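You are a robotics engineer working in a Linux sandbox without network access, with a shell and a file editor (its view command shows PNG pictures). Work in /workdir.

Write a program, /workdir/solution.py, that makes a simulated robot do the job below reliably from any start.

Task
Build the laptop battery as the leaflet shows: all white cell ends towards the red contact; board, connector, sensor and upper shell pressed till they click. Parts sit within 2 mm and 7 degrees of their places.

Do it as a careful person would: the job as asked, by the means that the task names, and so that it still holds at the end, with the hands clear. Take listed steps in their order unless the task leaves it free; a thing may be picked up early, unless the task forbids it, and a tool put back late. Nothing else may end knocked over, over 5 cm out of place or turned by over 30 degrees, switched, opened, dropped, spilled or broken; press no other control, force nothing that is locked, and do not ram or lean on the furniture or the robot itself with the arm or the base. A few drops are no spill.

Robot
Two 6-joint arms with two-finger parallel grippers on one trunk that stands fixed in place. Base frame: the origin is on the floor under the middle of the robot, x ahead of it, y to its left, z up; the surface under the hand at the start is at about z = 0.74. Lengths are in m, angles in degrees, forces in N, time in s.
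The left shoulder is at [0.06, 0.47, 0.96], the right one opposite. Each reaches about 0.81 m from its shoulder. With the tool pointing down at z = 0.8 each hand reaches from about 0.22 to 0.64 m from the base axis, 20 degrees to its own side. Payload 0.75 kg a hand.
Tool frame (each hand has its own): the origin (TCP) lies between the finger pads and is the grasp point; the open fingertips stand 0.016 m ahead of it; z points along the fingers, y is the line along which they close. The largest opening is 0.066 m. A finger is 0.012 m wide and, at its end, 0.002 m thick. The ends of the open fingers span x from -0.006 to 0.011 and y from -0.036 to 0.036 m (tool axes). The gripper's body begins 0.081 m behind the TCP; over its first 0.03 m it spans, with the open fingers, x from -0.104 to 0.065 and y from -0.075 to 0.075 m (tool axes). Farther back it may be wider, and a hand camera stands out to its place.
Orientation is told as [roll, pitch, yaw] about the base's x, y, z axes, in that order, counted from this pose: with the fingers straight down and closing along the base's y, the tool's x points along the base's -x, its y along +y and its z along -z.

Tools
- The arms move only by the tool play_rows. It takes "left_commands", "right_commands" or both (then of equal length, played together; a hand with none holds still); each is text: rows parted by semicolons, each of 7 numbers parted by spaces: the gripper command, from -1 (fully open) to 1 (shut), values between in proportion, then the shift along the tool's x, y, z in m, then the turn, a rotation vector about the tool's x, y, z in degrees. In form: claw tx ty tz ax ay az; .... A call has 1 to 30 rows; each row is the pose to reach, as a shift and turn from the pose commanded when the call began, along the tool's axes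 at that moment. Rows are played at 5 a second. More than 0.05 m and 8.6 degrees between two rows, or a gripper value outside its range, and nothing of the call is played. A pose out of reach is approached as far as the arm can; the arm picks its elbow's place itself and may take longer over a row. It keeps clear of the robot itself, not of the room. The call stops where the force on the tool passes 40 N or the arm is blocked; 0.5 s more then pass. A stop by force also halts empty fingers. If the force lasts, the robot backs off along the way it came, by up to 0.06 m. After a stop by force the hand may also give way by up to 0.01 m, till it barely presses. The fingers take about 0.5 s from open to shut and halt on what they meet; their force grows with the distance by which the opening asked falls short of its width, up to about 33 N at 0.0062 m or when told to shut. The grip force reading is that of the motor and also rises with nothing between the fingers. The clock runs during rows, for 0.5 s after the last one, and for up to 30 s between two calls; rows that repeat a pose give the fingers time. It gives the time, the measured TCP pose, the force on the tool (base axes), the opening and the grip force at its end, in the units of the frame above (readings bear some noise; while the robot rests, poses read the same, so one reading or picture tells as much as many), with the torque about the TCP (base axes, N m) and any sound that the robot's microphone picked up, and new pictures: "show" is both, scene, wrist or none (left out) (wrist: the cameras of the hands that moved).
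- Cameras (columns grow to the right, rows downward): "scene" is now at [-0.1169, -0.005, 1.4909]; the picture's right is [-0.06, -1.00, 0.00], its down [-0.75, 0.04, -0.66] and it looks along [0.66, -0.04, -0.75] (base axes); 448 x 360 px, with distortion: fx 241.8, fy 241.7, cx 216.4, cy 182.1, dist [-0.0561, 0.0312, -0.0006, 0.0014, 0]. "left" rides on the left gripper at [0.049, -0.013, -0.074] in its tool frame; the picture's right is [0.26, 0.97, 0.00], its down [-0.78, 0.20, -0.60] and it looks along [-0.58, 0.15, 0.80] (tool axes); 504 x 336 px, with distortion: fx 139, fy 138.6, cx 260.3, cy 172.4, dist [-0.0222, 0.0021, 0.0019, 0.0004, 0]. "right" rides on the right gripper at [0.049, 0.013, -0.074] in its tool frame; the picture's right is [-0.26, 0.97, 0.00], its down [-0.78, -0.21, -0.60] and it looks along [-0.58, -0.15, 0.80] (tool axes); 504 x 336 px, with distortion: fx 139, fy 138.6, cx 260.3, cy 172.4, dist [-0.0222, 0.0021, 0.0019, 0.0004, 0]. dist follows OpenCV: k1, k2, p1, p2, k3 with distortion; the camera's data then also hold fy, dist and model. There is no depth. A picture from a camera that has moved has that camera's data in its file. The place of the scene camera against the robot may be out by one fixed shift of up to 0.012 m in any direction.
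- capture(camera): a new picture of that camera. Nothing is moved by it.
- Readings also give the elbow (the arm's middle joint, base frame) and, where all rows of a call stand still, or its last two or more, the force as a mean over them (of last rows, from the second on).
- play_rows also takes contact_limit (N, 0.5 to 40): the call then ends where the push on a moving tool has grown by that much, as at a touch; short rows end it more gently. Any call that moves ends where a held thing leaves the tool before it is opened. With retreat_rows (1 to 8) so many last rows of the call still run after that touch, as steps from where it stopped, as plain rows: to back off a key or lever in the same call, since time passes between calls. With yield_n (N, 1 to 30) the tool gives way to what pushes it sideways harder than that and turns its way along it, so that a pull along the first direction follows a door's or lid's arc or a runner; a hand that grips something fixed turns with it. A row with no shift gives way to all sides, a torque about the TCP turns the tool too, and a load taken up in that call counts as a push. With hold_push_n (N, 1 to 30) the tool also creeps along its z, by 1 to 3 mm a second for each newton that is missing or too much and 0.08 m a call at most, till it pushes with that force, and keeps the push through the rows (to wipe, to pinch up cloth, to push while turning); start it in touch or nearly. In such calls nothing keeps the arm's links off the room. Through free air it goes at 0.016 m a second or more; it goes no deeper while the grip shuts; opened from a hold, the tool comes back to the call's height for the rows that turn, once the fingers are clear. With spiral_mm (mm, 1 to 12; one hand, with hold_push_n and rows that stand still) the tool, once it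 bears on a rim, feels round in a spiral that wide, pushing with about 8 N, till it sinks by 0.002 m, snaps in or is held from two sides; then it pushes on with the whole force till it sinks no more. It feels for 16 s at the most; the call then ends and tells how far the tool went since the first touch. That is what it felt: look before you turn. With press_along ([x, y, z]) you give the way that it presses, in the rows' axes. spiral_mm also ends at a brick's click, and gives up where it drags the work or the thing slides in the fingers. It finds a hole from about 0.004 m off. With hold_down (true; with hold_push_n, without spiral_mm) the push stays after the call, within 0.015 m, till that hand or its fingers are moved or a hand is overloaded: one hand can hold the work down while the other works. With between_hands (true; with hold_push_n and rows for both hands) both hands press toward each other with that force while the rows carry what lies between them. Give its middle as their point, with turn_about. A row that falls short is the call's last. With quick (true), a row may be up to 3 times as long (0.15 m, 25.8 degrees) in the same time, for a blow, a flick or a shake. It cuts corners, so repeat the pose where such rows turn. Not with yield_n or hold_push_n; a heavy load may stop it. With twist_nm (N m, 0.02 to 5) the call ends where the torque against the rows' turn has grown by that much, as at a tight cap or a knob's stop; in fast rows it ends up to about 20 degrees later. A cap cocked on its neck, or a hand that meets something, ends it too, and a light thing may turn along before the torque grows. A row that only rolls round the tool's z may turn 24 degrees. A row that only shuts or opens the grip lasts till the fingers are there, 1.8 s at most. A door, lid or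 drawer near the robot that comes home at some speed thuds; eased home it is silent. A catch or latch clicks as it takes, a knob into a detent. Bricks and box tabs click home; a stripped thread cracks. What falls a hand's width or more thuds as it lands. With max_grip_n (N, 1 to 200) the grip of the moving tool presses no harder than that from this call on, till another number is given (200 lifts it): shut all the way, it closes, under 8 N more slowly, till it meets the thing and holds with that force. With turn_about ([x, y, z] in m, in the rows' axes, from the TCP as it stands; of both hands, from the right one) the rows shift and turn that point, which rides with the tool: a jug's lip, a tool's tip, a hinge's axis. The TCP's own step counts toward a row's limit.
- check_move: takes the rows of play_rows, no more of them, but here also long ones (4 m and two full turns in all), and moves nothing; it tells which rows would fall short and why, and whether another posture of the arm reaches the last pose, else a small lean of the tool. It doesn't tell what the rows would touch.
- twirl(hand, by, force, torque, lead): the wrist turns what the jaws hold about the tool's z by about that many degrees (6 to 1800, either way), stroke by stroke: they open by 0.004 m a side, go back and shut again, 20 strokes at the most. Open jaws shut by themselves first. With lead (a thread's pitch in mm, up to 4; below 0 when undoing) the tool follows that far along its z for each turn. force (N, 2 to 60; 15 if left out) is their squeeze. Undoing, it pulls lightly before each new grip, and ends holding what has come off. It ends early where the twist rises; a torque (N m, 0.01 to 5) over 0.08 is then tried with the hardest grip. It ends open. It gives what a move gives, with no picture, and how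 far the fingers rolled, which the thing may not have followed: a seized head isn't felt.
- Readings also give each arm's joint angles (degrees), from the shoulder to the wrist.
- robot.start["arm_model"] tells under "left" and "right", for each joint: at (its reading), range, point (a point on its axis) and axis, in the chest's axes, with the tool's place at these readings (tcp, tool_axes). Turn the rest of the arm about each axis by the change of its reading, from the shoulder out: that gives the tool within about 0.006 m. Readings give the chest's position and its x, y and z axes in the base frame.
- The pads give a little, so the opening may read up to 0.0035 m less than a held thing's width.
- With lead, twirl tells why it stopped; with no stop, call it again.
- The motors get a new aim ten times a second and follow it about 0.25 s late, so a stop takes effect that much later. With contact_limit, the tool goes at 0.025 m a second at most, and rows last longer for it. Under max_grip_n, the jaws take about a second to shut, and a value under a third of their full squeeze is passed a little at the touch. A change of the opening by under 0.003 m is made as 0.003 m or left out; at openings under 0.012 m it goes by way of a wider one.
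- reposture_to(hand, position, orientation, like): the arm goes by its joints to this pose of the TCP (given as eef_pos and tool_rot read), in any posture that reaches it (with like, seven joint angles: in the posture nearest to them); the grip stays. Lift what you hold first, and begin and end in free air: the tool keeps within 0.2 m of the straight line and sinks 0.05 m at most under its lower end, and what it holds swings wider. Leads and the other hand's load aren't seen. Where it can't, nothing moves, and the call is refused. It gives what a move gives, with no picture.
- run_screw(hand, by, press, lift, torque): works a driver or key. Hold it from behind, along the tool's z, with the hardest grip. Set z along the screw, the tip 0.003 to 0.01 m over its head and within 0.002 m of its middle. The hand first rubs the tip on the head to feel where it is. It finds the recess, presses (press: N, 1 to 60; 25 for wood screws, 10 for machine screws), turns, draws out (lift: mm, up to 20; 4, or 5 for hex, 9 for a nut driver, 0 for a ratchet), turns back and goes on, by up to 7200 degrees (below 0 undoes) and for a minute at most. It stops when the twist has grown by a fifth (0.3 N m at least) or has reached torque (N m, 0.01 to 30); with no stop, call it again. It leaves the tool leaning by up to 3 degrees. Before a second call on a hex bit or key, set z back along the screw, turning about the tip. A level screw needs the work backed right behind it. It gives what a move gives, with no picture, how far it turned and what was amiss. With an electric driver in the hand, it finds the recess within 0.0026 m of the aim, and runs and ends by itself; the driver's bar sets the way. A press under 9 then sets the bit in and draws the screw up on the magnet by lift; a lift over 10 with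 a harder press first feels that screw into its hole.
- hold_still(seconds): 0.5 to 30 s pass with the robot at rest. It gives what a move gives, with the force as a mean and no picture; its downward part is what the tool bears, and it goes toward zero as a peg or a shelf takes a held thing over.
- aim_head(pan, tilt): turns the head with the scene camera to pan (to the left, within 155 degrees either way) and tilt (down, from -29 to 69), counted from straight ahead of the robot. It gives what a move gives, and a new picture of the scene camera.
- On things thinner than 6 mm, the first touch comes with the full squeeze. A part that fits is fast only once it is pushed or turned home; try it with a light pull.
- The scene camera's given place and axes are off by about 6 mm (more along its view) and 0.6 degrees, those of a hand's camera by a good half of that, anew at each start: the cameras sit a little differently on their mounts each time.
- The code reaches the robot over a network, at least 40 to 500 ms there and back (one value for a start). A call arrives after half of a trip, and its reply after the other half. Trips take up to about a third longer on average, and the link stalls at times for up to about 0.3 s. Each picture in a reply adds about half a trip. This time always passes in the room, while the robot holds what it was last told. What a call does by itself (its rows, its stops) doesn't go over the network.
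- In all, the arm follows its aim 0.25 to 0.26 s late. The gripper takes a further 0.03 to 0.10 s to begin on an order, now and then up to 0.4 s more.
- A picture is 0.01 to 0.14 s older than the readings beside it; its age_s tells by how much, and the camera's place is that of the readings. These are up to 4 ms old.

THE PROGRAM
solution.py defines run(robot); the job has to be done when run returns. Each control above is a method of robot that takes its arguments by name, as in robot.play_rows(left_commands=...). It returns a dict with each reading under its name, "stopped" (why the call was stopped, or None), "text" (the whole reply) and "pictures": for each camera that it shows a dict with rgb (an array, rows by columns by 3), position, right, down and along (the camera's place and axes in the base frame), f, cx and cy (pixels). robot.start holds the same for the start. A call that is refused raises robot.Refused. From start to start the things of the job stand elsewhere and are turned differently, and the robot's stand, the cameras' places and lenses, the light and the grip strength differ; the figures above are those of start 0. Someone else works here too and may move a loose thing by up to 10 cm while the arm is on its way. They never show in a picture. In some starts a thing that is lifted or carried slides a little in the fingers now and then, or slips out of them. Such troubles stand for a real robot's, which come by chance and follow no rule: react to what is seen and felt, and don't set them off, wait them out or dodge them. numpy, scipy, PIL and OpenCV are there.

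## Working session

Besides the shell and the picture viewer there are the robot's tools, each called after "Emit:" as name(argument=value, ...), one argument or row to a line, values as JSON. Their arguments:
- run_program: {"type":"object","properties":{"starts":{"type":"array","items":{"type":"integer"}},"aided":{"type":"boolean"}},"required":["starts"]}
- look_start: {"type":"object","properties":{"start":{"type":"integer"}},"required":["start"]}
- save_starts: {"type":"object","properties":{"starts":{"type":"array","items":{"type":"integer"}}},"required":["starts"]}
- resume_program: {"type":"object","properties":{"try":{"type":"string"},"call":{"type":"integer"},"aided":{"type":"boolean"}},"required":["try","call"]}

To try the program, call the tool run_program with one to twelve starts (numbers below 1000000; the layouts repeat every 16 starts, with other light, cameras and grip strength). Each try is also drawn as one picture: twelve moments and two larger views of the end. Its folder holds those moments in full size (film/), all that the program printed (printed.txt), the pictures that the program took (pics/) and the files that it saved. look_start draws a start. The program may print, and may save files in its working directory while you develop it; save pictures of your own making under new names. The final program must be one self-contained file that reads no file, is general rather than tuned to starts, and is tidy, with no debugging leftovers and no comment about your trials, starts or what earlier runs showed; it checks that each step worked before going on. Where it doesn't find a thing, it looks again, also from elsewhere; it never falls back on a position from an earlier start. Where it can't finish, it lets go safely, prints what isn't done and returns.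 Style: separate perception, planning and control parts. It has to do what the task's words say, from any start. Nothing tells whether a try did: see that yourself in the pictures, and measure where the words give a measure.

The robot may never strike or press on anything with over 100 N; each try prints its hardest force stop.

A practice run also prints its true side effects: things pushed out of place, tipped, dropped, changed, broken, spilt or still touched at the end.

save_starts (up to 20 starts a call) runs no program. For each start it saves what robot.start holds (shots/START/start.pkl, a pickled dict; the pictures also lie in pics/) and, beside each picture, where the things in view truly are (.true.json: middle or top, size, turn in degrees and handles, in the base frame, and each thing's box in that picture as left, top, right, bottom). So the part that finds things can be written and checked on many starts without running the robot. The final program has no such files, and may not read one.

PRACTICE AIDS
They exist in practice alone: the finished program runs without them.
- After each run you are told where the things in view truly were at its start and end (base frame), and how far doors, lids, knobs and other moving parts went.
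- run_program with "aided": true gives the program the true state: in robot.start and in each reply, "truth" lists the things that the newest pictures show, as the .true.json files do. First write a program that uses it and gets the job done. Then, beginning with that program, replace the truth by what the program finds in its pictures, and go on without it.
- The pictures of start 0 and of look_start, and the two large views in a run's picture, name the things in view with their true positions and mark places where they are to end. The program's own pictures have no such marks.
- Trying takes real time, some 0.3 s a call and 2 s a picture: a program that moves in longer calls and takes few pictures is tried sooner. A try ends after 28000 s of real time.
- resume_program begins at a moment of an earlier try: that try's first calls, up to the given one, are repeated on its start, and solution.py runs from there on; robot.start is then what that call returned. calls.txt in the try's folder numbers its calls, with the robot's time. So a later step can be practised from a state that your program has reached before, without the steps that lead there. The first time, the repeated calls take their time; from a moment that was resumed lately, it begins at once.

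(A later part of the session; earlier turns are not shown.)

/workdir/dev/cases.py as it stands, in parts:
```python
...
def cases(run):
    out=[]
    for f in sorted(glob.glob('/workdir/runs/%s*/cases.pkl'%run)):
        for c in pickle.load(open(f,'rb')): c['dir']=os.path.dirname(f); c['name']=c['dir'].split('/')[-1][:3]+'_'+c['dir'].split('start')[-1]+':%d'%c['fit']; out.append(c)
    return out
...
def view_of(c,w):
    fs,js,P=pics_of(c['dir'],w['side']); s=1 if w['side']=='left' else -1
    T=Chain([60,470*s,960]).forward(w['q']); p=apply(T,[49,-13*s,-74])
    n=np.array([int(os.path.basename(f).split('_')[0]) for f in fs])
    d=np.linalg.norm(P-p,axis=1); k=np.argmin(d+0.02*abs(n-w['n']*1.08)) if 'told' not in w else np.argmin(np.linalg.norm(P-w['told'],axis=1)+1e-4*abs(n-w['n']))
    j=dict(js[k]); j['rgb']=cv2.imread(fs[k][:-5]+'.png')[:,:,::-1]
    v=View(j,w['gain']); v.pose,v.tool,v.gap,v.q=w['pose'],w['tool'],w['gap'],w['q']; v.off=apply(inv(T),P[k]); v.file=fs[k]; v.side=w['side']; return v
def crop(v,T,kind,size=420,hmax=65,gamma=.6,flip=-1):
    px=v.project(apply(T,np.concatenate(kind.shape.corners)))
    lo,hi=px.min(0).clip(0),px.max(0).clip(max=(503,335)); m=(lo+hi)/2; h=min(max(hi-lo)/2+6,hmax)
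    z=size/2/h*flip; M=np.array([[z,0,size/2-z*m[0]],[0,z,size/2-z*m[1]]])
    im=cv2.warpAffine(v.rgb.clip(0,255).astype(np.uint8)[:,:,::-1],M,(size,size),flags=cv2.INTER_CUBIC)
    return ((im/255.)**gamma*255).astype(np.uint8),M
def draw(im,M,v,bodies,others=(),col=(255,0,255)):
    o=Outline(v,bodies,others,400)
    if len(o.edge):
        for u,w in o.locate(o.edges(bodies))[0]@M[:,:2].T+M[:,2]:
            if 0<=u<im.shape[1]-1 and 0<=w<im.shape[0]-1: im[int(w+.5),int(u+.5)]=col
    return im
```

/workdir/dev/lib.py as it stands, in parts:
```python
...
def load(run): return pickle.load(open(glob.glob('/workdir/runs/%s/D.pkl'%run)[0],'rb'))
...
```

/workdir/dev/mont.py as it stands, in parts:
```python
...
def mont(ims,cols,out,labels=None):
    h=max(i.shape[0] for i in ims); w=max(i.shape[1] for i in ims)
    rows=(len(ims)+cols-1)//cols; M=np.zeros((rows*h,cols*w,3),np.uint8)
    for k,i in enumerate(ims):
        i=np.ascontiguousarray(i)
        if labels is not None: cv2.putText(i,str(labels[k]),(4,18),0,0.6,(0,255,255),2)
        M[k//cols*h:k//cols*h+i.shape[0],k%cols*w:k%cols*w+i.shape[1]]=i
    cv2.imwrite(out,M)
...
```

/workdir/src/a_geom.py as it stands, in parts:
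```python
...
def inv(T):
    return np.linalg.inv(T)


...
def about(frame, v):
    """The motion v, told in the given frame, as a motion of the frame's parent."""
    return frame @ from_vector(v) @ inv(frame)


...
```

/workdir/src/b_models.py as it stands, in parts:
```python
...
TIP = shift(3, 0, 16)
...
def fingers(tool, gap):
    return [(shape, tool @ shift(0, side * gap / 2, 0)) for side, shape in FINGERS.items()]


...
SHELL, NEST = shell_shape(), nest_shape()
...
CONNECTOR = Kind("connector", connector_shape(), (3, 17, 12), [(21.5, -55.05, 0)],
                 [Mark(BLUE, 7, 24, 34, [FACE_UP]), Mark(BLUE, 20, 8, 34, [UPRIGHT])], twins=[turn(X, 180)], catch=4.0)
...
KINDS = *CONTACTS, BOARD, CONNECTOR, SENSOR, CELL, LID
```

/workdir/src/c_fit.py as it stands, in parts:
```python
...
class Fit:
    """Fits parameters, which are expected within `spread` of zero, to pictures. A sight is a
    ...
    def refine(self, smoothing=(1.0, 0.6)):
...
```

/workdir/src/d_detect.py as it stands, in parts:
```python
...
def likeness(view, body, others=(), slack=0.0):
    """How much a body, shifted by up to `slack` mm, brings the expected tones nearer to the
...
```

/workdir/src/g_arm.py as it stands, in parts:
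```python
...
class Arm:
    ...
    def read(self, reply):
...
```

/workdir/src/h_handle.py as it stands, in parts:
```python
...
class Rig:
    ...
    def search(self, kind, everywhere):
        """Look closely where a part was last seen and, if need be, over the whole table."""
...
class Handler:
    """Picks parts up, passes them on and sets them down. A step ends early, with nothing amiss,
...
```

View /workdir/v/a.png

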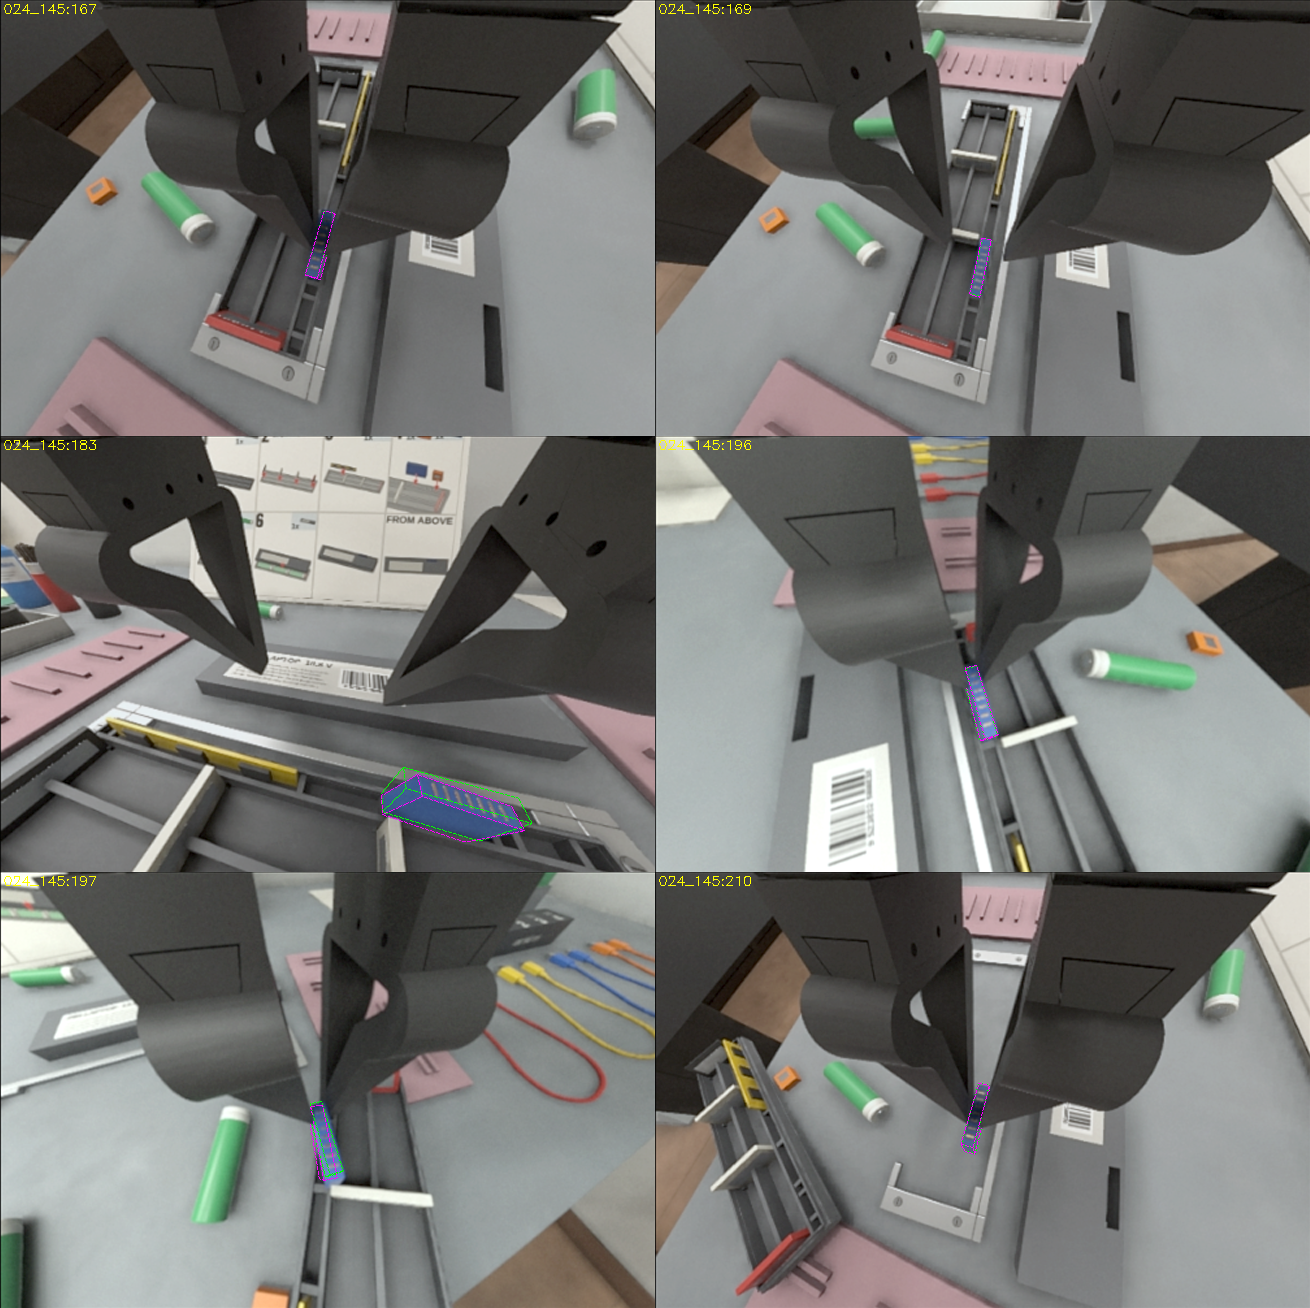

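```bash
cd /workdir; cat > dev/pressstat.py <<'E'
import glob,re,sys
step=int(sys.argv[1])
for d in sorted(glob.glob('runs/02[1-9]_*')+glob.glob('runs/03*')):
    if len(sys.argv)>2 and d[5:8]<sys.argv[2]: continue
    try: t=open(d+'/log.txt').read()
    except: continue
    m=re.search(r'=== STEP %d .*?(=== STEP|\Z)'%step,t,re.S)
    if not m: continue
    out=[];last=None;tilt=''
    for l in m[0].split('\n'):
        p=re.search(r'press (\d+) reads (\d+) (\[.*\])',l)
        if p: last='%s%s'%(p[1],p[3]); continue
        if 'SOUND' in l: out.append('SNAP' if 'snap' in l else 'POP'); continue
        if last: out.append(last); last=None
        x=re.search(r'truth held .* tilt (\d+)',l)
        if x: tilt=x[1]
        x=re.search(r'\] gap (\S+) of',l)
        if x: gap=x[1]
        if '] down' in l: out.append('| down t%s '%tilt+' '.join(re.findall(r'-?\d+\.\d',l)))
        if 'regripped' in l: out.append('regrip')
        if 'review' in l: out.append('REVIEW')
        if 'STOPPED' in l: out.append('STOP')
    if last: out.append(last)
    print(d[5:].replace('_start','_'),'hov',m[0].count('hover'),'g',gap,' '.join(out)[:230])
E
python3 dev/pressstat.py 5
```

```text
021_110 hov 1 g 5.3 | down t1 4.9 4.5 -0.6 0.5 SNAP 10[-1.4 0.5 -4.0]
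021_111 hov 4 g 5.3 | down t0 6.7 6.5 0.0 -0.0 | down t1 2.9 2.9 -0.2 0.3 SNAP 6[-0.7 0.8 -0.6]
021_112 hov 1 g 5.3 | down t2 4.3 4.9 0.2 0.4 SNAP 14[-1.5 -0.6 -4.9]
021_115 hov 1 g 5.3 | down t1 4.3 4.7 0.7 0.5 SNAP 8[-1.2 -0.6 -3.2]
021_122 hov 1 g 5.3 | down t1 5.6 5.4 -0.3 0.4 SNAP | down t1 1.1 0.9 -0.0 0.3
021_123 hov 1 g 5.3 | down t2 2.7 3.5 0.8 0.1 SNAP 8[-1.9 0.8 -3.8]
022_113 hov 31 g 0.0 | down t12 2.8 5.6 0.3 2.3 | down t7 17.3 16.9 -15.5 -15.3 | down t5 16.3 15.9 -21.2 -19.5 | down t4 18.4 17.9 -25.1 -21.1 | down t3 6.5 8.4 -4.1 9.2 | down t3 6.9 8.7 2.0 4.6 | down t5 20.0 18.8 -13.4 -12.2 | down t5 22.8 21.4 -1
022_116 hov 5 g 5.2 | down t1 11.1 11.2 -4.9 6.3 | down t3 0.2 -0.2 -4.3 9.3 26[0.4 1.1 -1.3] 26[0.1 0.7 -0.5] REVIEW | down t10 5.0 6.0 -2.4 0.5 | down t11 4.7 5.0 -2.8 0.5 26[-3.5 5.0 -3.6] 26[0.0 -0.2 -1.2] REVIEW 26[-2.2 0.1 -0.1] REVIEW 26[-0.7 
022_117 hov 2 g 5.4 | down t3 5.3 5.8 -0.3 0.2 SNAP | down t1 1.3 1.2 -0.1 0.4
022_130 hov 2 g 5.3 | down t5 3.9 3.1 0.9 -0.5 SNAP 22[-2.3 -1.7 -4.8]
022_131 hov 1 g 5.3 | down t2 3.8 4.2 -0.4 0.4 SNAP 8[-1.3 0.4 -3.5]
022_137 hov 1 g 5.2 SNAP | down t1 1.3 1.6 -0.0 -0.0
022_138 hov 1 g 5.6 | down t1 5.5 5.4 0.4 0.6 | down t1 3.7 3.6 1.0 0.6 regrip SNAP 10[-4.0 -1.1 -6.4]
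023_119 hov 1 g 5.2 | down t1 4.5 4.3 1.1 0.5 SNAP 22[-1.6 3.6 -6.1]
023_120 hov 1 g 5.3 | down t3 3.5 4.2 0.1 0.3 26[-2.1 -1.4 -3.3] 26[0.3 -0.5 -1.3] REVIEW SNAP 16[-5.9 0.9 -7.1]
023_124 hov 1 g 5.2 | down t2 3.6 4.3 0.3 0.1 SNAP 10[-1.3 0.0 -3.5]
023_125 hov 1 g 5.3 | down t3 4.0 5.2 -0.2 0.1 SNAP 8[-1.6 -0.4 -2.3]
023_126 hov 1 g 5.3 | down t1 4.9 4.3 -0.7 0.5 SNAP 8[-1.2 0.2 -3.6]
023_127 hov 1 g 5.6 | down t0 4.4 4.1 -0.5 0.2 SNAP 8[-1.0 -1.5 -4.6]
023_128 hov 3 g 5.3 | down t2 4.1 3.9 0.7 0.3 SNAP 14[-2.1 -0.4 -4.5]
023_129 hov 1 g 5.5 | down t2 4.0 4.6 -0.3 0.3 SNAP 10[-1.3 1.2 -3.8]
023_132 hov 1 g 5.2 | down t1 2.9 3.1 -0.0 -0.2 SNAP 10[-2.2 0.4 -3.4]
023_146 hov 1 g 5.2 | down t1 4.3 4.4 -0.4 -0.0 SNAP 10[-1.4 -0.2 -3.6]
023_155 hov 3 g 5.1 | down t5 6.2 5.9 -1.8 0.9 | down t8 5.1 4.4 -0.7 0.8 20[-2.6 -0.6 -0.8] STOP | down t4 3.8 3.8 -0.5 0.1 24[-1.8 5.8 -8.0] 22[-0.1 0.6 -0.5] REVIEW SNAP 6[-3.8 -1.0 -2.3]
024_133 hov 1 g 5.4 | down t2 4.8 5.1 -0.3 0.1 SNAP 10[-1.6 -0.0 -4.0]
024_134 hov 1 g 5.3 | down t0 2.1 2.6 0.3 0.2 SNAP 6[-1.0 0.8 -2.8]
024_135 hov 3 g 5.4 | down t16 2.1 1.1 0.9 0.5 22[-1.6 -0.6 -0.2] 20[-0.4 -0.2 -0.1] REVIEW 26[-3.2 -0.2 -0.7] REVIEW 26[-3.9 -0.1 -0.7] REVIEW 26[-3.3 -0.5 -0.6] REVIEW | down t2 4.1 4.1 -0.8 0.5 SNAP 10[-1.9 -0.9 -3.6]
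024_136 hov 1 g 5.5 | down t3 3.3 4.4 0.2 0.1 SNAP 14[-1.5 -0.4 -3.2]
024_140 hov 2 g 5.2 | down t1 3.5 4.3 1.5 0.3 SNAP 12[-2.2 -0.9 -4.3]
024_141 hov 3 g 5.3 | down t1 4.3 4.5 0.4 0.0 SNAP 12[-2.2 -0.7 -4.4]
024_142 hov 1 g 5.3 | down t1 4.7 4.6 -0.2 0.3 SNAP 10[-1.4 0.5 -4.3]
024_143 hov 1 g 5.3 | down t1 3.9 4.0 -0.3 0.6 SNAP 6[-1.1 0.3 -2.1]
024_144 hov 2 g 5.5 | down t1 3.2 3.8 0.4 0.2 SNAP 10[-1.4 -0.4 -3.2]
024_145 hov 18 g 5.2 | down t10 5.1 5.2 -1.1 0.8 20[-2.1 0.0 -1.9] regrip 22[0.0 1.0 0.0] REVIEW 26[-3.7 0.4 -1.2] REVIEW 26[-5.8 0.9 -1.1] REVIEW 26[-5.4 0.9 -0.8] REVIEW | down t3 4.0 5.0 -0.3 0.2 24[-1.5 -3.9 -5.8] 24[-0.1 -0.8 -1.6] STOP | down t1
024_162 hov 1 g 5.5 | down t1 3.8 4.2 0.4 0.0 SNAP 10[-1.4 -0.4 -3.1]
024_171 hov 5 g 5.3 | down t1 2.9 2.8 0.3 0.1 SNAP 6[-1.4 -0.7 -3.0]
```

```bash
cd /workdir; cat > dev/connstat.py <<'E'
from lib import *
from cases import *
import re
for d in sorted(glob.glob('runs/02[1-9]_*')):
    t=open(d+'/log.txt').read(); m=re.search(r'=== STEP 5 .*?(=== STEP|\Z)',t,re.S)
    if not m or not os.path.exists(d+'/cases.pkl'): continue
    C={c['fit']:c for c in pickle.load(open(d+'/cases.pkl','rb'))}
    L=m[0].split('\n')
    for i,l in enumerate(L):
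        if '] down' in l:
            f=[int(x[1]) for x in (re.search(r'fit (\d+) held',k) for k in L[:i]) if x][-1]; c=C[f]
            if not c['true']: continue
            seat=c['shell']@CONNECTOR.places[0]; off=c['true']['at']-seat[:3,3]
            if np.abs(off).max()>12: continue
            rest='\n'.join(L[i+1:]); rest=re.split(r'\] down|review|hover',rest)[0]
            p=re.findall(r'press (\d+) reads \d+ (\[.*\])',rest)
            tool=c['views'][-1]['tool']; tip=(inv(c['T'])@tool@TIP)[:3,3]*[1,np.sign(c['T'][1,1]),1]
            print(d[5:].replace('_start','_'),c['views'][-1]['side'][0],'true off',off.round(1),'tilt',c['true']['tilt'],'yaw',c['true']['yaw']%180,'fit up',c['T'][:2,2].round(2)*57,'tip',tip.round(1),'tool z',tool[:3,2].round(2),'SNAP' if 'snap' in rest else '----',p[-1] if p else '')
E
dev/py dev/connstat.py
```

```text
021_110 l true off [0.5 1.  4. ] tilt 1 yaw 90.0 fit up [-0.   -0.57] tip [-0.1 -0.8  4.1] tool z [-0.01 -0.02 -1.  ] SNAP ('10', '[-1.4 0.5 -4.0]')
021_111 l true off [0.5 0.  5. ] tilt 0 yaw 90.0 fit up [-0. -0.] tip [0.4 6.5 3.4] tool z [-0.01 -0.17 -0.99] ---- 
021_111 l true off [0.5 0.  1. ] tilt 1 yaw 89.0 fit up [-0.57  0.  ] tip [0.4 6.3 3.4] tool z [-0.01 -0.17 -0.99] SNAP ('6', '[-0.7 0.8 -0.6]')
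021_112 r true off [0.5 0.  5. ] tilt 2 yaw 90.0 fit up [-0.57 -1.14] tip [-0.1 -5.1  5.7] tool z [ 0.02  0.04 -1.  ] SNAP ('14', '[-1.5 -0.6 -4.9]')
021_115 r true off [0.5 0.  4. ] tilt 1 yaw 90.0 fit up [-0.   -0.57] tip [-0.1  0.4  4.8] tool z [-0.01  0.19 -0.98] SNAP ('8', '[-1.2 -0.6 -3.2]')
021_122 r true off [0.5 0.  4. ] tilt 1 yaw 90.0 fit up [-0.  0.] tip [ 0.1 -0.2  5.4] tool z [ 0.    0.49 -0.87] SNAP 
021_122 r true off [ 0.5  1.  -0. ] tilt 1 yaw 90.0 fit up [-0.    0.57] tip [ 0.  -0.3  5.4] tool z [ 0.    0.49 -0.87] ---- 
021_123 l true off [0.5 0.  4. ] tilt 2 yaw 90.0 fit up [-0.57  1.14] tip [0.  0.6 6. ] tool z [ 0.02 -0.5  -0.87] SNAP ('8', '[-1.9 0.8 -3.8]')
022_113 l true off [2.5 0.  9. ] tilt 12 yaw 89.0 fit up [-0.57  4.56] tip [0.4 4.7 2.9] tool z [-0.02 -0.16 -0.99] ---- 
022_113 l true off [3.5 5.  1. ] tilt 1 yaw 90.0 fit up [-0.57 -1.14] tip [0.2 8.1 4.5] tool z [ 0.02 -0.19 -0.98] ---- ('24', '[-1.0 1.5 -0.1]')
022_116 l true off [7.5 5.  9. ] tilt 1 yaw 91.0 fit up [0.   0.57] tip [ 0.4 -5.   5.6] tool z [ 0.02 -0.01 -1.  ] ---- 
022_116 l true off [ 8.5  4.  -1. ] tilt 3 yaw 90.0 fit up [-1.14 -0.57] tip [ 0.3 -5.4  5.3] tool z [ 0.03 -0.02 -1.  ] ---- ('26', '[0.1 0.7 -0.5]')
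022_116 l true off [1.5 1.  5. ] tilt 10 yaw 90.0 fit up [0.57 1.71] tip [0.3 8.3 4.7] tool z [ 0.01 -0.36 -0.93] ---- 
022_116 l true off [1.5 1.  5. ] tilt 11 yaw 90.0 fit up [0.57 0.57] tip [0.3 8.4 4.6] tool z [ 0.   -0.33 -0.94] ---- ('26', '[0.0 -0.2 -1.2]')
022_117 l true off [0.5 0.  4. ] tilt 3 yaw 90.0 fit up [-0.    0.57] tip [ 0.1 -0.6  5.2] tool z [-0.01 -0.54 -0.84] SNAP 
022_117 l true off [ 0.5  0.  -0. ] tilt 1 yaw 89.0 fit up [-0.57 -0.  ] tip [ 0.1 -0.6  5.2] tool z [-0.   -0.52 -0.85] ---- 
022_130 r true off [0.5 1.1 5. ] tilt 5 yaw 90.0 fit up [-0.    1.14] tip [0.3 4.3 7.2] tool z [ 0.04  0.05 -1.  ] SNAP ('22', '[-2.3 -1.7 -4.8]')
022_131 l true off [0.5 0.  3. ] tilt 2 yaw 91.0 fit up [-0.57  0.57] tip [0.3 5.9 4. ] tool z [-0.02 -0.17 -0.99] SNAP ('8', '[-1.3 0.4 -3.5]')
022_137 r true off [ 0.5 -1.  -0. ] tilt 1 yaw 90.0 fit up [ 0.   -0.57] tip [ 0.1 -0.3  2.1] tool z [-0.    0.08 -1.  ] ---- 
022_138 r true off [0.5 0.  5. ] tilt 1 yaw 90.0 fit up [-0.  0.] tip [ 0.  -5.5  3.7] tool z [-0.02  0.46 -0.89] ---- 
022_138 r true off [0.5 1.  4. ] tilt 1 yaw 90.0 fit up [-0.  0.] tip [-0.  -5.5  3.6] tool z [-0.02  0.46 -0.89] SNAP ('10', '[-4.0 -1.1 -6.4]')
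023_119 l true off [0.5 0.  4. ] tilt 1 yaw 89.0 fit up [-0.57 -0.57] tip [-0.4 -6.3  4.1] tool z [-0.01 -0.46 -0.89] SNAP ('22', '[-1.6 3.6 -6.1]')
023_120 r true off [0.5 0.  4. ] tilt 3 yaw 90.0 fit up [-0.   -1.14] tip [-0.2 -7.1  5.9] tool z [ 0.01  0.06 -1.  ] ---- ('26', '[0.3 -0.5 -1.3]')
023_124 r true off [0.5 0.  4. ] tilt 2 yaw 90.0 fit up [-0.   -1.14] tip [-0.   5.7  3.9] tool z [ 0.01  0.02 -1.  ] SNAP ('10', '[-1.3 0.0 -3.5]')
023_125 r true off [0.5 0.  3. ] tilt 3 yaw 90.0 fit up [ 0.57 -1.71] tip [ 0.1 -6.4  3.7] tool z [-0.01 -0.   -1.  ] SNAP ('8', '[-1.6 -0.4 -2.3]')
023_126 l true off [0.5 0.  4. ] tilt 1 yaw 91.0 fit up [-0.   -1.14] tip [-0.   0.2  3.6] tool z [-0.01 -0.02 -1.  ] SNAP ('8', '[-1.2 0.2 -3.6]')
023_127 r true off [0.5 0.  4. ] tilt 0 yaw 90.0 fit up [-0.   -0.57] tip [  0.  -11.1   3.6] tool z [-0.02  0.34 -0.94] SNAP ('8', '[-1.0 -1.5 -4.6]')
023_128 r true off [0.5 0.  4. ] tilt 2 yaw 89.0 fit up [-0.57  0.57] tip [-0.2 -4.4  4.6] tool z [ 0.03  0.08 -1.  ] SNAP ('14', '[-2.1 -0.4 -4.5]')
023_129 l true off [0.5 0.  4. ] tilt 2 yaw 90.0 fit up [-0.57  1.14] tip [0.3 5.3 4.7] tool z [-0.   -0.18 -0.98] SNAP ('10', '[-1.3 1.2 -3.8]')
023_132 l true off [0.5 0.  4. ] tilt 1 yaw 91.0 fit up [0.   0.57] tip [ 0.3 -5.7  5.8] tool z [ 0.01 -0.01 -1.  ] SNAP ('10', '[-2.2 0.4 -3.4]')
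023_146 r true off [0.5 0.1 4. ] tilt 1 yaw 90.0 fit up [ 0. -0.] tip [ 0.2 -6.1  3.3] tool z [-0.    0.02 -1.  ] SNAP ('10', '[-1.4 -0.2 -3.6]')
023_155 r true off [ 1.5 -2.   7. ] tilt 5 yaw 90.0 fit up [-0.    0.57] tip [ 0.1 -6.1  4.7] tool z [-0.02  0.48 -0.88] ---- 
023_155 r true off [ 1.5 -1.   6. ] tilt 8 yaw 90.0 fit up [-0.57  1.14] tip [ 0.1 -5.8  4.8] tool z [-0.02  0.48 -0.88] ---- ('20', '[-2.6 -0.6 -0.8]')
023_155 l true off [0.5 0.  4. ] tilt 4 yaw 90.0 fit up [-0.  0.] tip [0.  0.7 4.4] tool z [ 0.01 -0.58 -0.82] ---- ('22', '[-0.1 0.6 -0.5]')
024_133 r true off [0.5 0.  4. ] tilt 2 yaw 90.0 fit up [ 0.   -0.57] tip [ 0.1 -0.7  5.3] tool z [ 0.01  0.04 -1.  ] SNAP ('10', '[-1.6 -0.0 -4.0]')
024_134 l true off [0.5 0.  3. ] tilt 0 yaw 90.0 fit up [-0.    0.57] tip [ 0.  -5.8  3.9] tool z [ 0.01 -0.02 -1.  ] SNAP ('6', '[-1.0 0.8 -2.8]')
024_135 r true off [ 0.5 -1.   4. ] tilt 16 yaw 90.0 fit up [-0.57  1.71] tip [-0.1 -0.1  2.6] tool z [-0.    0.03 -1.  ] ---- ('20', '[-0.4 -0.2 -0.1]')
024_135 r true off [0.5 1.  4. ] tilt 2 yaw 90.0 fit up [-0.  0.] tip [-0.1  0.1  6. ] tool z [-0.    0.26 -0.97] SNAP ('10', '[-1.9 -0.9 -3.6]')
024_136 r true off [ 0.5 -1.   4. ] tilt 3 yaw 89.0 fit up [ 0.   -1.71] tip [-0.  -5.7  4.5] tool z [ 0.    0.01 -1.  ] SNAP ('14', '[-1.5 -0.4 -3.2]')
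024_140 r true off [0.5 0.  4. ] tilt 1 yaw 90.0 fit up [-1.14 -1.14] tip [-0.  -5.7  5.9] tool z [ 0.04  0.04 -1.  ] SNAP ('12', '[-2.2 -0.9 -4.3]')
024_141 r true off [0.5 0.  5. ] tilt 1 yaw 90.0 fit up [ 0.57 -0.57] tip [ 0.  -4.4  5. ] tool z [ 0.01  0.09 -1.  ] SNAP ('12', '[-2.2 -0.7 -4.4]')
024_142 l true off [0.5 0.  4. ] tilt 1 yaw 90.0 fit up [-0. -0.] tip [ 0.  -0.9  4.3] tool z [ 0.01 -0.01 -1.  ] SNAP ('10', '[-1.4 0.5 -4.3]')
024_143 l true off [0.5 0.  4. ] tilt 1 yaw 91.0 fit up [-0.  0.] tip [-0.1 -0.4  3.9] tool z [-0.01 -0.17 -0.99] SNAP ('6', '[-1.1 0.3 -2.1]')
024_144 r true off [0.5 0.  4. ] tilt 1 yaw 90.0 fit up [-0.   -1.14] tip [-0.1  6.   2.9] tool z [ 0.01 -0.02 -1.  ] SNAP ('10', '[-1.4 -0.4 -3.2]')
024_145 l true off [0.5 2.  5. ] tilt 10 yaw 91.0 fit up [-0.57  0.  ] tip [-0.3 -0.3  3.5] tool z [ 0.02 -0.26 -0.97] ---- ('22', '[0.0 1.0 0.0]')
024_145 r true off [0.5 0.  4. ] tilt 3 yaw 90.0 fit up [ 0.57 -1.71] tip [ -0.  -13.1   3.9] tool z [-0.    0.16 -0.99] ---- ('24', '[-0.1 -0.8 -1.6]')
024_145 l true off [ 0.5  4.  -2. ] tilt 1 yaw 91.0 fit up [ 0.   -1.14] tip [ 0.  -0.4  5.1] tool z [ 0.   -0.14 -0.99] ---- ('22', '[-2.4 1.5 -0.3]')
024_162 r true off [0.5 0.1 4. ] tilt 1 yaw 90.0 fit up [-0.57 -0.57] tip [0.1 6.6 4.9] tool z [ 0.01  0.01 -1.  ] SNAP ('10', '[-1.4 -0.4 -3.1]')
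024_171 r true off [0.5 1.  3. ] tilt 1 yaw 90.0 fit up [-0.57  0.  ] tip [0.2 0.6 6.3] tool z [ 0.    0.49 -0.87] SNAP ('6', '[-1.4 -0.7 -3.0]')
```

```bash
cd /workdir; cat > dev/connfit.py <<'E'
from lib import *
from cases import *
import re
ims=[]
for d in sorted(glob.glob('runs/02[2-9]_*')):
    t=open(d+'/log.txt').read(); m=re.search(r'=== STEP 5 .*?(=== STEP|\Z)',t,re.S)
    if not m or not os.path.exists(d+'/cases.pkl'): continue
    C={c['fit']:c for c in cases(os.path.basename(d))}
    L=m[0].split('\n')
    for i,l in enumerate(L):
        if '] down' in l:
            f=[int(x[1]) for x in (re.search(r'fit (\d+) held',k) for k in L[:i]) if x][-1]; c=C[f]
            if not c['true']: continue
            seat=c['shell']@CONNECTOR.places[0]; off=c['true']['at']-seat[:3,3]
            if np.abs(off).max()>12: continue
            v=view_of(c,c['views'][-1]); others=fingers(v.tool,v.gap)+[(KINDS[k].shape,T) for k,T in c['others']]+[(SHELL,c['shell']),(NEST,c['shell'])]
            out=[]
            for a in -16,-8,0,8,16:
                ih=about(TIP,[0,0,0,0,a,0])@c['in_hand']
                place=lambda x:[(CONNECTOR.shape,v.tool@about(TIP,x)@ih)]
                fit=Fit([(v,place,others)],Handler.SLIPPED*.8).search(swarm=600).refine()
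                T=place(fit.x)[0][1]; sh=(likeness(v,(CONNECTOR.shape,T),others,.7) or (0,0))[1]
                out.append('%3.0f:%.2f/%5.2f/%.1f'%(np.degrees(np.arcsin(T[1,2])),fit.agreement,sh,np.linalg.norm(T[:3,3]-c['true']['at'])))
            print(c['name'],'tilt %2d'%c['true']['tilt'],*out)
            if c['true']['tilt']>4:
                im,M=crop(v,c['T'],CONNECTOR,330); draw(im,M,v,[(CONNECTOR.shape,c['T'])],others); cv2.putText(im,c['name']+' %d'%c['true']['tilt'],(3,13),0,.45,(0,255,255),1); ims.append(im)
mont(ims,4,'v/a.png')
E
time dev/py dev/connfit.py
```

```text
022_113:165 tilt 12 -13:0.16/-0.54/5.7  -6:0.19/-0.56/4.7   5:0.22/-0.38/3.4  10:0.22/-0.31/2.7  13:0.20/-0.26/2.6
022_113:212 tilt  1  15:0.28/-0.02/1.9   7:0.29/ 0.04/1.2  -1:0.27/ 0.20/1.4  -9:0.29/ 0.24/2.3 -14:0.29/ 0.28/2.5
022_116:142 tilt  1  16:0.32/ 0.37/1.9   5:0.33/ 0.44/0.8   0:0.33/ 0.48/0.9  -5:0.31/ 0.46/1.1 -12:0.27/ 0.47/1.6
022_116:144 tilt  3  16:0.32/ 0.35/3.0   8:0.33/ 0.34/1.9  -1:0.39/ 0.42/1.1  -6:0.36/ 0.43/0.8 -14:0.30/ 0.43/0.8
022_116:170 tilt 10  15:0.28/ 0.09/1.7   8:0.23/ 0.15/1.4   2:0.22/ 0.14/2.0  -7:0.19/ 0.10/3.9 -16:0.18/ 0.11/4.5
022_116:172 tilt 11  15:0.28/ 0.04/1.7   9:0.24/ 0.10/1.3   1:0.23/ 0.09/2.3  -7:0.17/ 0.06/3.9 -16:0.18/ 0.08/4.2
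022_117:115 tilt  3  16:0.19/ 0.16/1.3   7:0.17/ 0.22/0.4   1:0.18/ 0.26/0.6  -8:0.20/ 0.29/1.4 -17:0.22/ 0.25/1.4
022_117:117 tilt  1  15:0.21/ 0.00/1.3   7:0.24/ 0.07/0.9  -0:0.19/ 0.12/0.7  -8:0.18/ 0.12/0.9 -19:0.22/ 0.09/2.1
022_130:123 tilt  5 -17:0.15/-0.20/3.4  -8:0.11/-0.16/2.2   1:0.14/-0.02/1.5   6:0.13/ 0.00/1.4  15:0.12/ 0.04/1.2
022_131:136 tilt  2 -14:0.17/-0.34/3.8  -7:0.19/-0.34/2.6   1:0.20/-0.28/1.1   5:0.18/-0.26/0.7  14:0.14/-0.29/0.9
022_137:142 tilt  1  14:0.43/ 0.23/0.6   7:0.43/ 0.18/1.0  -0:0.46/ 0.32/0.9  -4:0.45/ 0.33/1.8 -10:0.39/ 0.32/3.1
022_138:126 tilt  1  15:0.29/ 0.51/3.0   7:0.32/ 0.56/2.3   0:0.34/ 0.59/1.9  -6:0.35/ 0.59/1.7 -13:0.34/ 0.57/2.2
022_138:128 tilt  1  16:0.30/ 0.49/3.9   7:0.33/ 0.53/3.1   0:0.35/ 0.56/2.6  -6:0.36/ 0.57/2.1 -14:0.34/ 0.56/2.1
023_119:107 tilt  1  15:0.26/ 0.05/3.3   7:0.28/ 0.13/2.5  -0:0.28/ 0.16/1.7  -6:0.27/ 0.21/1.0 -14:0.29/ 0.21/1.2
023_120:113 tilt  3  13:0.42/ 0.32/1.4   4:0.42/ 0.28/1.3  -1:0.43/ 0.39/1.5  -5:0.42/ 0.41/2.1 -14:0.32/ 0.38/3.8
023_124:135 tilt  2 -16:0.17/-0.39/3.7  -5:0.19/-0.21/1.9  -1:0.22/-0.17/1.4   5:0.13/-0.16/1.2  15:0.15/-0.13/0.8
023_125:109 tilt  3  14:0.43/ 0.49/2.7   5:0.43/ 0.48/1.1  -2:0.45/ 0.54/0.8  -5:0.46/ 0.57/0.3 -12:0.40/ 0.50/1.2
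023_126:129 tilt  1 -16:0.24/-0.51/1.5  -7:0.24/-0.38/0.9  -1:0.24/-0.30/0.6   8:0.24/-0.27/0.7  15:0.24/-0.20/1.0
023_127:219 tilt  0  14:0.31/ 0.55/2.7   5:0.37/ 0.60/1.1  -0:0.38/ 0.62/0.5  -7:0.38/ 0.60/1.6 -11:0.37/ 0.59/2.7
023_128:119 tilt  2  15:0.30/ 0.17/1.0   4:0.31/ 0.22/1.2   0:0.34/ 0.23/1.6  -5:0.35/ 0.25/2.9  -7:0.30/ 0.25/3.3
023_129:124 tilt  2 -13:0.17/-0.49/3.6  -6:0.19/-0.49/2.4   1:0.18/-0.45/1.1   6:0.17/-0.42/0.8  12:0.15/-0.43/2.0
023_132:129 tilt  1  15:0.37/ 0.27/1.2   5:0.36/ 0.29/0.5   0:0.43/ 0.35/0.6  -4:0.42/ 0.37/1.5 -13:0.32/ 0.34/1.6
023_146:114 tilt  1  15:0.37/ 0.29/3.1   2:0.35/ 0.33/1.9  -0:0.42/ 0.35/1.4  -4:0.41/ 0.37/1.2 -15:0.35/ 0.34/1.2
023_155:129 tilt  5  12:0.31/ 0.60/2.8   7:0.34/ 0.67/2.0   0:0.36/ 0.66/1.8  -6:0.37/ 0.66/1.7 -14:0.34/ 0.62/2.2
023_155:131 tilt  8  11:0.34/ 0.65/2.4   7:0.36/ 0.68/2.3   1:0.37/ 0.70/2.2  -6:0.39/ 0.64/1.8 -14:0.37/ 0.61/2.4
023_155:149 tilt  4  16:0.17/ 0.08/0.7   7:0.16/ 0.14/0.6   0:0.19/ 0.18/0.8  -9:0.16/ 0.15/1.0 -17:0.14/ 0.12/1.1
024_133:160 tilt  2  16:0.39/ 0.18/1.5   5:0.37/ 0.17/0.9  -0:0.40/ 0.25/1.0  -4:0.41/ 0.28/0.9 -14:0.35/ 0.25/1.1
024_134:145 tilt  0  15:0.37/ 0.21/2.6   6:0.39/ 0.22/1.9   1:0.41/ 0.27/1.4  -5:0.41/ 0.29/1.4 -13:0.31/ 0.26/1.1
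024_135:160 tilt 16  15:0.31/ 0.19/2.1   9:0.33/ 0.19/2.2   2:0.31/ 0.18/3.4  -4:0.27/ 0.16/4.6  -9:0.25/ 0.12/5.8
024_135:185 tilt  2  15:0.32/ 0.14/2.6   7:0.32/ 0.16/1.6   0:0.33/ 0.18/0.4  -6:0.33/ 0.18/1.2 -10:0.30/ 0.16/1.8
024_136:134 tilt  3  15:0.41/ 0.43/0.7   5:0.41/ 0.41/1.0  -2:0.42/ 0.47/1.0  -5:0.42/ 0.49/2.0 -14:0.37/ 0.44/1.6
024_140:199 tilt  1  14:0.42/ 0.27/0.8   5:0.41/ 0.31/1.5  -1:0.41/ 0.37/1.9  -5:0.41/ 0.37/3.1 -15:0.35/ 0.29/3.5
024_141:136 tilt  1  14:0.39/ 0.35/1.3   4:0.40/ 0.35/0.6  -0:0.43/ 0.41/0.5  -5:0.42/ 0.42/1.5 -12:0.36/ 0.34/0.9
024_142:149 tilt  1 -15:0.18/-0.44/0.8  -7:0.18/-0.38/0.3  -0:0.18/-0.26/0.4   8:0.15/-0.25/0.4  13:0.14/-0.17/0.3
024_143:152 tilt  1 -15:0.17/-0.53/1.9  -7:0.17/-0.52/1.6   0:0.17/-0.44/1.3   5:0.17/-0.43/1.2  15:0.14/-0.42/1.2
024_144:136 tilt  1 -17:0.14/-0.53/5.0  -7:0.15/-0.36/3.3  -1:0.15/-0.31/2.3   5:0.12/-0.27/2.1  15:0.11/-0.24/0.8
024_145:167 tilt 10 -14:0.16/-0.54/1.7  -7:0.16/-0.54/1.1   0:0.18/-0.52/1.4   6:0.13/-0.50/2.5  12:0.08/-0.48/3.2
024_145:196 tilt  3  12:0.42/ 0.52/3.8   5:0.40/ 0.54/2.4  -2:0.41/ 0.57/0.8  -6:0.40/ 0.58/1.4 -12:0.35/ 0.57/3.4
024_145:216 tilt  1 -16:0.10/-0.97/1.0  -8:0.11/-0.92/0.6  -1:0.13/-0.88/1.2   7:0.10/-0.93/0.7  14:0.09/-0.84/1.7
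024_162:135 tilt  1 -17:0.19/-0.49/4.3  -9:0.18/-0.40/2.8  -1:0.17/-0.26/1.6   8:0.13/-0.24/0.8  15:0.14/-0.17/0.9
024_171:213 tilt  1  13:0.32/ 0.36/2.3   6:0.33/ 0.44/2.0   0:0.35/ 0.45/1.7  -7:0.36/ 0.47/1.6 -13:0.36/ 0.47/1.8
real	0m35.413s
user	0m34.178s
sys	0m0.311s
```

```bash
cd /workdir; python3 dev/pressstat.py 6 023 | cut -c1-200; python3 dev/pressstat.py 4 023| cut -c1-200;  python3 dev/pressstat.py 13 023| cut -c1-200; for k in 0 1 2 3; do python3 dev/pressstat.py $k 023 | awk '{printf "%s ",$3}'; echo; done
```

```text
023_119 hov 1 g 5.2 | down t3 0.8 0.9 0.1 -0.2 regrip SNAP 14[-1.8 -0.5 -2.0]
023_120 hov 1 g 5.3 | down t0 1.0 1.2 1.4 0.4 regrip SNAP 12[0.1 -0.2 -1.4]
023_124 hov 2 g 5.5 | down t2 0.8 0.9 0.4 0.1 regrip SNAP 18[-1.5 0.5 -3.2]
023_125 hov 1 g 5.3 | down t1 1.2 1.3 0.5 -0.1 regrip SNAP 16[-1.3 0.7 -2.4]
023_126 hov 1 g 5.1 | down t2 0.8 0.9 -0.5 0.3 regrip SNAP 22[0.3 -0.3 -1.5]
023_127 hov 2 g 5.3 | down t1 0.6 0.6 0.3 -0.4 regrip SNAP 18[-0.8 -0.3 -1.9]
023_128 hov 2 g 5.3 | down t1 1.7 1.2 -1.6 -0.1 regrip SNAP 12[-2.7 -0.7 -2.0]
023_129 hov 1 g 5.5 | down t2 0.7 0.8 0.5 0.5 regrip SNAP 10[-0.6 -0.6 -1.9]
023_132 hov 1 g 5.2 | down t2 1.0 1.2 0.2 -0.2 regrip SNAP 10[0.6 0.9 -2.7]
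023_146 hov 1 g 5.5 | down t2 1.1 1.2 0.1 -0.2 SNAP 14[-1.2 -0.4 -1.0]
023_155 hov 1 g 5.1 | down t2 0.7 0.8 -0.3 0.3 regrip SNAP 12[-1.6 -0.3 -2.1]
024_133 hov 1 g 5.4 | down t1 0.6 0.8 0.9 -0.0 regrip SNAP 14[0.2 -0.4 -1.9]
024_134 hov 1 g 5.3 | down t2 0.9 1.2 0.7 -0.0 regrip SNAP 16[-1.3 1.4 -3.3]
024_135 hov 1 g 5.4 | down t1 0.5 0.7 1.4 -0.6 regrip SNAP 22[-1.0 -1.3 -1.9]
024_136 hov 1 g 5.5 | down t0 0.9 1.1 0.2 -0.0 SNAP 10[-0.2 0.1 -0.9]
024_140 hov 1 g 5.2 | down t0 0.3 0.4 1.0 -0.2 regrip SNAP 14[-0.4 -0.5 -1.5]
024_141 hov 1 g 5.3 | down t1 1.2 1.4 0.6 -0.4 regrip SNAP 18[-0.8 -0.9 -2.6]
024_142 hov 1 g 5.3 | down t3 0.2 0.6 0.6 0.2 regrip SNAP 18[-1.3 0.7 -3.8]
024_143 hov 1 g 5.3 | down t2 1.1 1.2 0.1 0.6 regrip SNAP 14[-0.2 -0.9 -1.5]
024_144 hov 1 g 5.3 | down t2 1.1 0.5 -0.7 -0.2 regrip SNAP 14[-1.4 -0.2 -2.9]
024_162 hov 1 g 5.5 | down t1 1.1 1.3 -0.2 -0.2 regrip SNAP 16[-0.7 -0.3 -1.4]
024_171 hov 2 g 5.3 | down t2 1.0 0.9 -0.9 -0.3 regrip SNAP 14[-1.2 -0.3 -1.9]
023_119 hov 1 g 4.2 | down t2 1.2 -0.9 -0.5 -0.3 regrip SNAP 16[-1.0 0.0 -1.7]
023_120 hov 1 g 4.1 | down t6 1.0 -0.9 0.7 -0.0 REVIEW SNAP 8[-1.5 0.5 -1.4]
023_124 hov 1 g 4.1 | down t0 0.7 -1.0 -0.1 0.0 regrip SNAP 14[-0.4 0.6 -1.2]
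023_125 hov 1 g 4.1 | down t0 0.5 -0.2 0.1 -0.4 regrip 26[-0.6 1.8 -2.8] regrip SNAP 18[-0.2 -0.1 -1.1]
023_126 hov 1 g 4.0 | down t1 3.0 0.7 -0.5 0.0 | down t0 2.3 0.8 -0.7 0.3 | down t1 2.2 0.6 -0.6 0.4 REVIEW SNAP 14[-1.2 0.4 -1.4]
023_127 hov 2 g 4.0 | down t5 3.5 0.8 -2.1 -0.1 | down t5 3.7 0.4 -1.2 0.0 regrip 26[-2.0 2.4 -3.2] 26[0.2 0.3 -1.2] REVIEW 26[-1.8 -0.2 -0.1] REVIEW 26[-2.8 0.1 -0.2] REVIEW 24[-1.6 0.3 -0.1] REVIEW 
023_128 hov 1 g 4.2 | down t5 0.3 -2.4 -0.9 -1.1 REVIEW SNAP 18[-3.9 2.1 -1.5]
023_129 hov 1 g 4.3 | down t0 1.3 -0.2 0.3 -0.0 regrip SNAP 12[-1.4 0.5 -1.3]
023_132 hov 1 g 4.1 | down t0 2.8 -0.1 -0.9 -0.4 | down t0 1.6 0.4 -0.0 -0.2 SNAP 18[0.2 0.0 -1.4]
023_146 hov 1 g 4.2 | down t0 1.2 -0.0 -0.6 0.3 SNAP 14[-1.2 -0.2 -1.3]
023_155 hov 2 g 4.1 | down t0 0.3 6.3 0.0 0.4 | down t1 -0.4 4.8 1.5 0.4 | down t1 -0.7 5.6 0.9 0.6 | down t1 0.0 -0.3 0.4 0.4 REVIEW SNAP 14[-1.6 0.8 -1.1]
024_133 hov 1 g 4.3 | down t0 0.5 -0.5 0.1 0.7 regrip SNAP 12[-1.5 1.6 -2.5]
024_134 hov 2 g 4.0 | down t0 -0.7 -1.5 0.3 -0.1 regrip SNAP 18[0.2 0.0 -2.0]
024_135 hov 1 g 4.1 | down t0 -1.0 0.1 -0.3 0.2 regrip SNAP 14[-2.6 0.6 -3.3]
024_136 hov 1 g 4.2 | down t4 1.4 -2.5 -1.1 -0.0 REVIEW SNAP 22[-1.6 -2.1 -1.5]
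024_140 hov 1 g 4.0 | down t1 -0.4 2.2 0.4 0.2 | down t0 -0.5 2.3 0.7 0.3 REVIEW SNAP 16[-1.9 1.3 -1.9]
024_141 hov 1 g 4.2 | down t0 1.1 0.7 -0.0 0.5 regrip SNAP 12[-0.6 0.9 -1.3]
024_142 hov 1 g 4.1 | down t0 0.3 -0.0 -0.4 0.0 regrip SNAP 18[-0.5 0.1 -2.5]
024_143 hov 1 g 4.0 | down t2 1.6 -1.0 -0.5 0.1 regrip SNAP 14[-0.6 0.7 -1.9]
024_144 hov 1 g 4.0 | down t1 1.8 -3.8 -0.7 -0.2 REVIEW SNAP 18[-4.3 -3.5 -3.4]
024_145 hov 1 g 4.1 | down t0 1.0 0.2 0.1 0.5 regrip SNAP 16[-0.9 0.6 -1.8]
024_162 hov 1 g 4.2 | down t0 2.7 1.5 -0.6 0.4 | down t0 1.8 2.3 0.5 0.2 regrip SNAP 14[-0.5 -0.7 -1.4]
024_171 hov 1 g 4.1 | down t1 0.2 0.5 0.1 0.4 REVIEW SNAP 12[-0.6 0.5 -1.4]
023_119 hov 1 g 54.8 SNAP 24[-0.5 -2.4 -2.8]
023_120 hov 1 g 55.0 SNAP 10[-0.5 -0.4 -1.1]
023_124 hov 3 g 54.8 26[-0.8 -2.7 -2.5] 26[-1.9 -3.9 -2.7] SNAP 10[-0.3 -0.2 -0.9]
023_125 hov 2 g 54.9 REVIEW SNAP 12[-1.6 -0.6 -1.4]
023_126 hov 1 g 54.7 SNAP 12[-0.5 0.7 -0.6]
023_127 hov 2 g 54.8 26[-1.1 1.6 -3.0] SNAP 18[-0.4 0.9 -0.7] POP REVIEW SNAP POP 24[-1.7 -3.5 -2.1] REVIEW SNAP POP 26[-1.8 -3.0 -1.7] REVIEW SNAP 16[-3.2 -2.9 -2.2]
023_128 hov 1 g 54.9 REVIEW SNAP 12[-1.4 -1.0 -1.5]
023_129 hov 2 g 55.0 26[0.2 1.8 -1.5] SNAP 18[-1.8 1.0 -3.1]
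023_132 hov 1 g 54.7 SNAP 10[-0.2 0.3 -1.2]
023_155 hov 2 g 54.8 REVIEW SNAP 12[-1.2 1.0 -1.6]
024_133 hov 1 g 55.1 SNAP 22[-0.4 2.6 -2.7]
024_134 hov 1 g 54.8 SNAP 8[-0.2 0.1 -0.9]
024_135 hov 1 g 54.7 SNAP 6[-0.8 -0.2 -0.5]
024_136 hov 1 g 55.0 SNAP 8[-0.3 -0.2 -1.1]
024_140 hov 1 g 54.7 REVIEW SNAP 16[-1.5 -1.7 -1.4]
024_141 hov 3 g 54.7 26[-1.2 -2.5 -1.8] 26[-1.7 -1.7 -3.1] 26[-0.1 -1.3 -1.8] REVIEW SNAP 14[-0.9 -0.3 -1.5]
024_142 hov 1 g 55.0 SNAP 22[-0.0 0.6 -1.7]
024_143 hov 1 g 54.8 SNAP 12[-0.2 0.3 -1.3]
024_162 hov 2 g 55.0 26[-0.5 -3.5 -2.0] SNAP 14[-0.7 -0.7 -1.2]
024_171 hov 1 g 54.9 REVIEW SNAP 20[-1.2 0.9 -1.9]
1 1 1 3 1 1 2 1 1 1 1 1 1 1 1 1 11 1 1 1 1 1 1 2 
0 1 1 2 2 1 1 1 1 1 1 1 1 1 2 1 2 2 1 1 1 1 2 1 
1 2 1 1 1 11 1 1 1 1 1 4 1 2 1 1 1 1 1 1 3 1 3 
1 1 1 1 1 1 1 2 1 1 1 1 1 1 1 1 1 1 2 1 1 1 1 
```

```bash
cd /workdir; ls runs/024_start144/pics | grep png | sed -n '1,400p' | tail -32 | tr '\n' ' '; cat > /tmp/m.py <<'E'
import cv2,glob,numpy as np,os
fs=sorted(glob.glob('/workdir/runs/024_start144/pics/*_right.png'),key=lambda f:int(os.path.basename(f).split('_')[0]))[-3:]
cv2.imwrite('/workdir/v/a.png',np.hstack([cv2.imread(f)[::-1,::-1] for f in fs]))
E
python3 /tmp/m.py
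```

```text
539_left.png 549_left.png 550_left.png 551_left.png 563_left.png 566_right.png 568_right.png 570_right.png 573_left.png 574_left.png 576_left.png 579_right.png 580_right.png 582_right.png 584_scene.png 586_left.png 593_left.png 597_right.png 599_right.png 601_right.png 604_left.png 606_left.png 608_left.png 610_right.png 611_right.png 613_right.png 616_scene.png 618_left.png 626_left.png 630_right.png 632_right.png 634_right.png 
```

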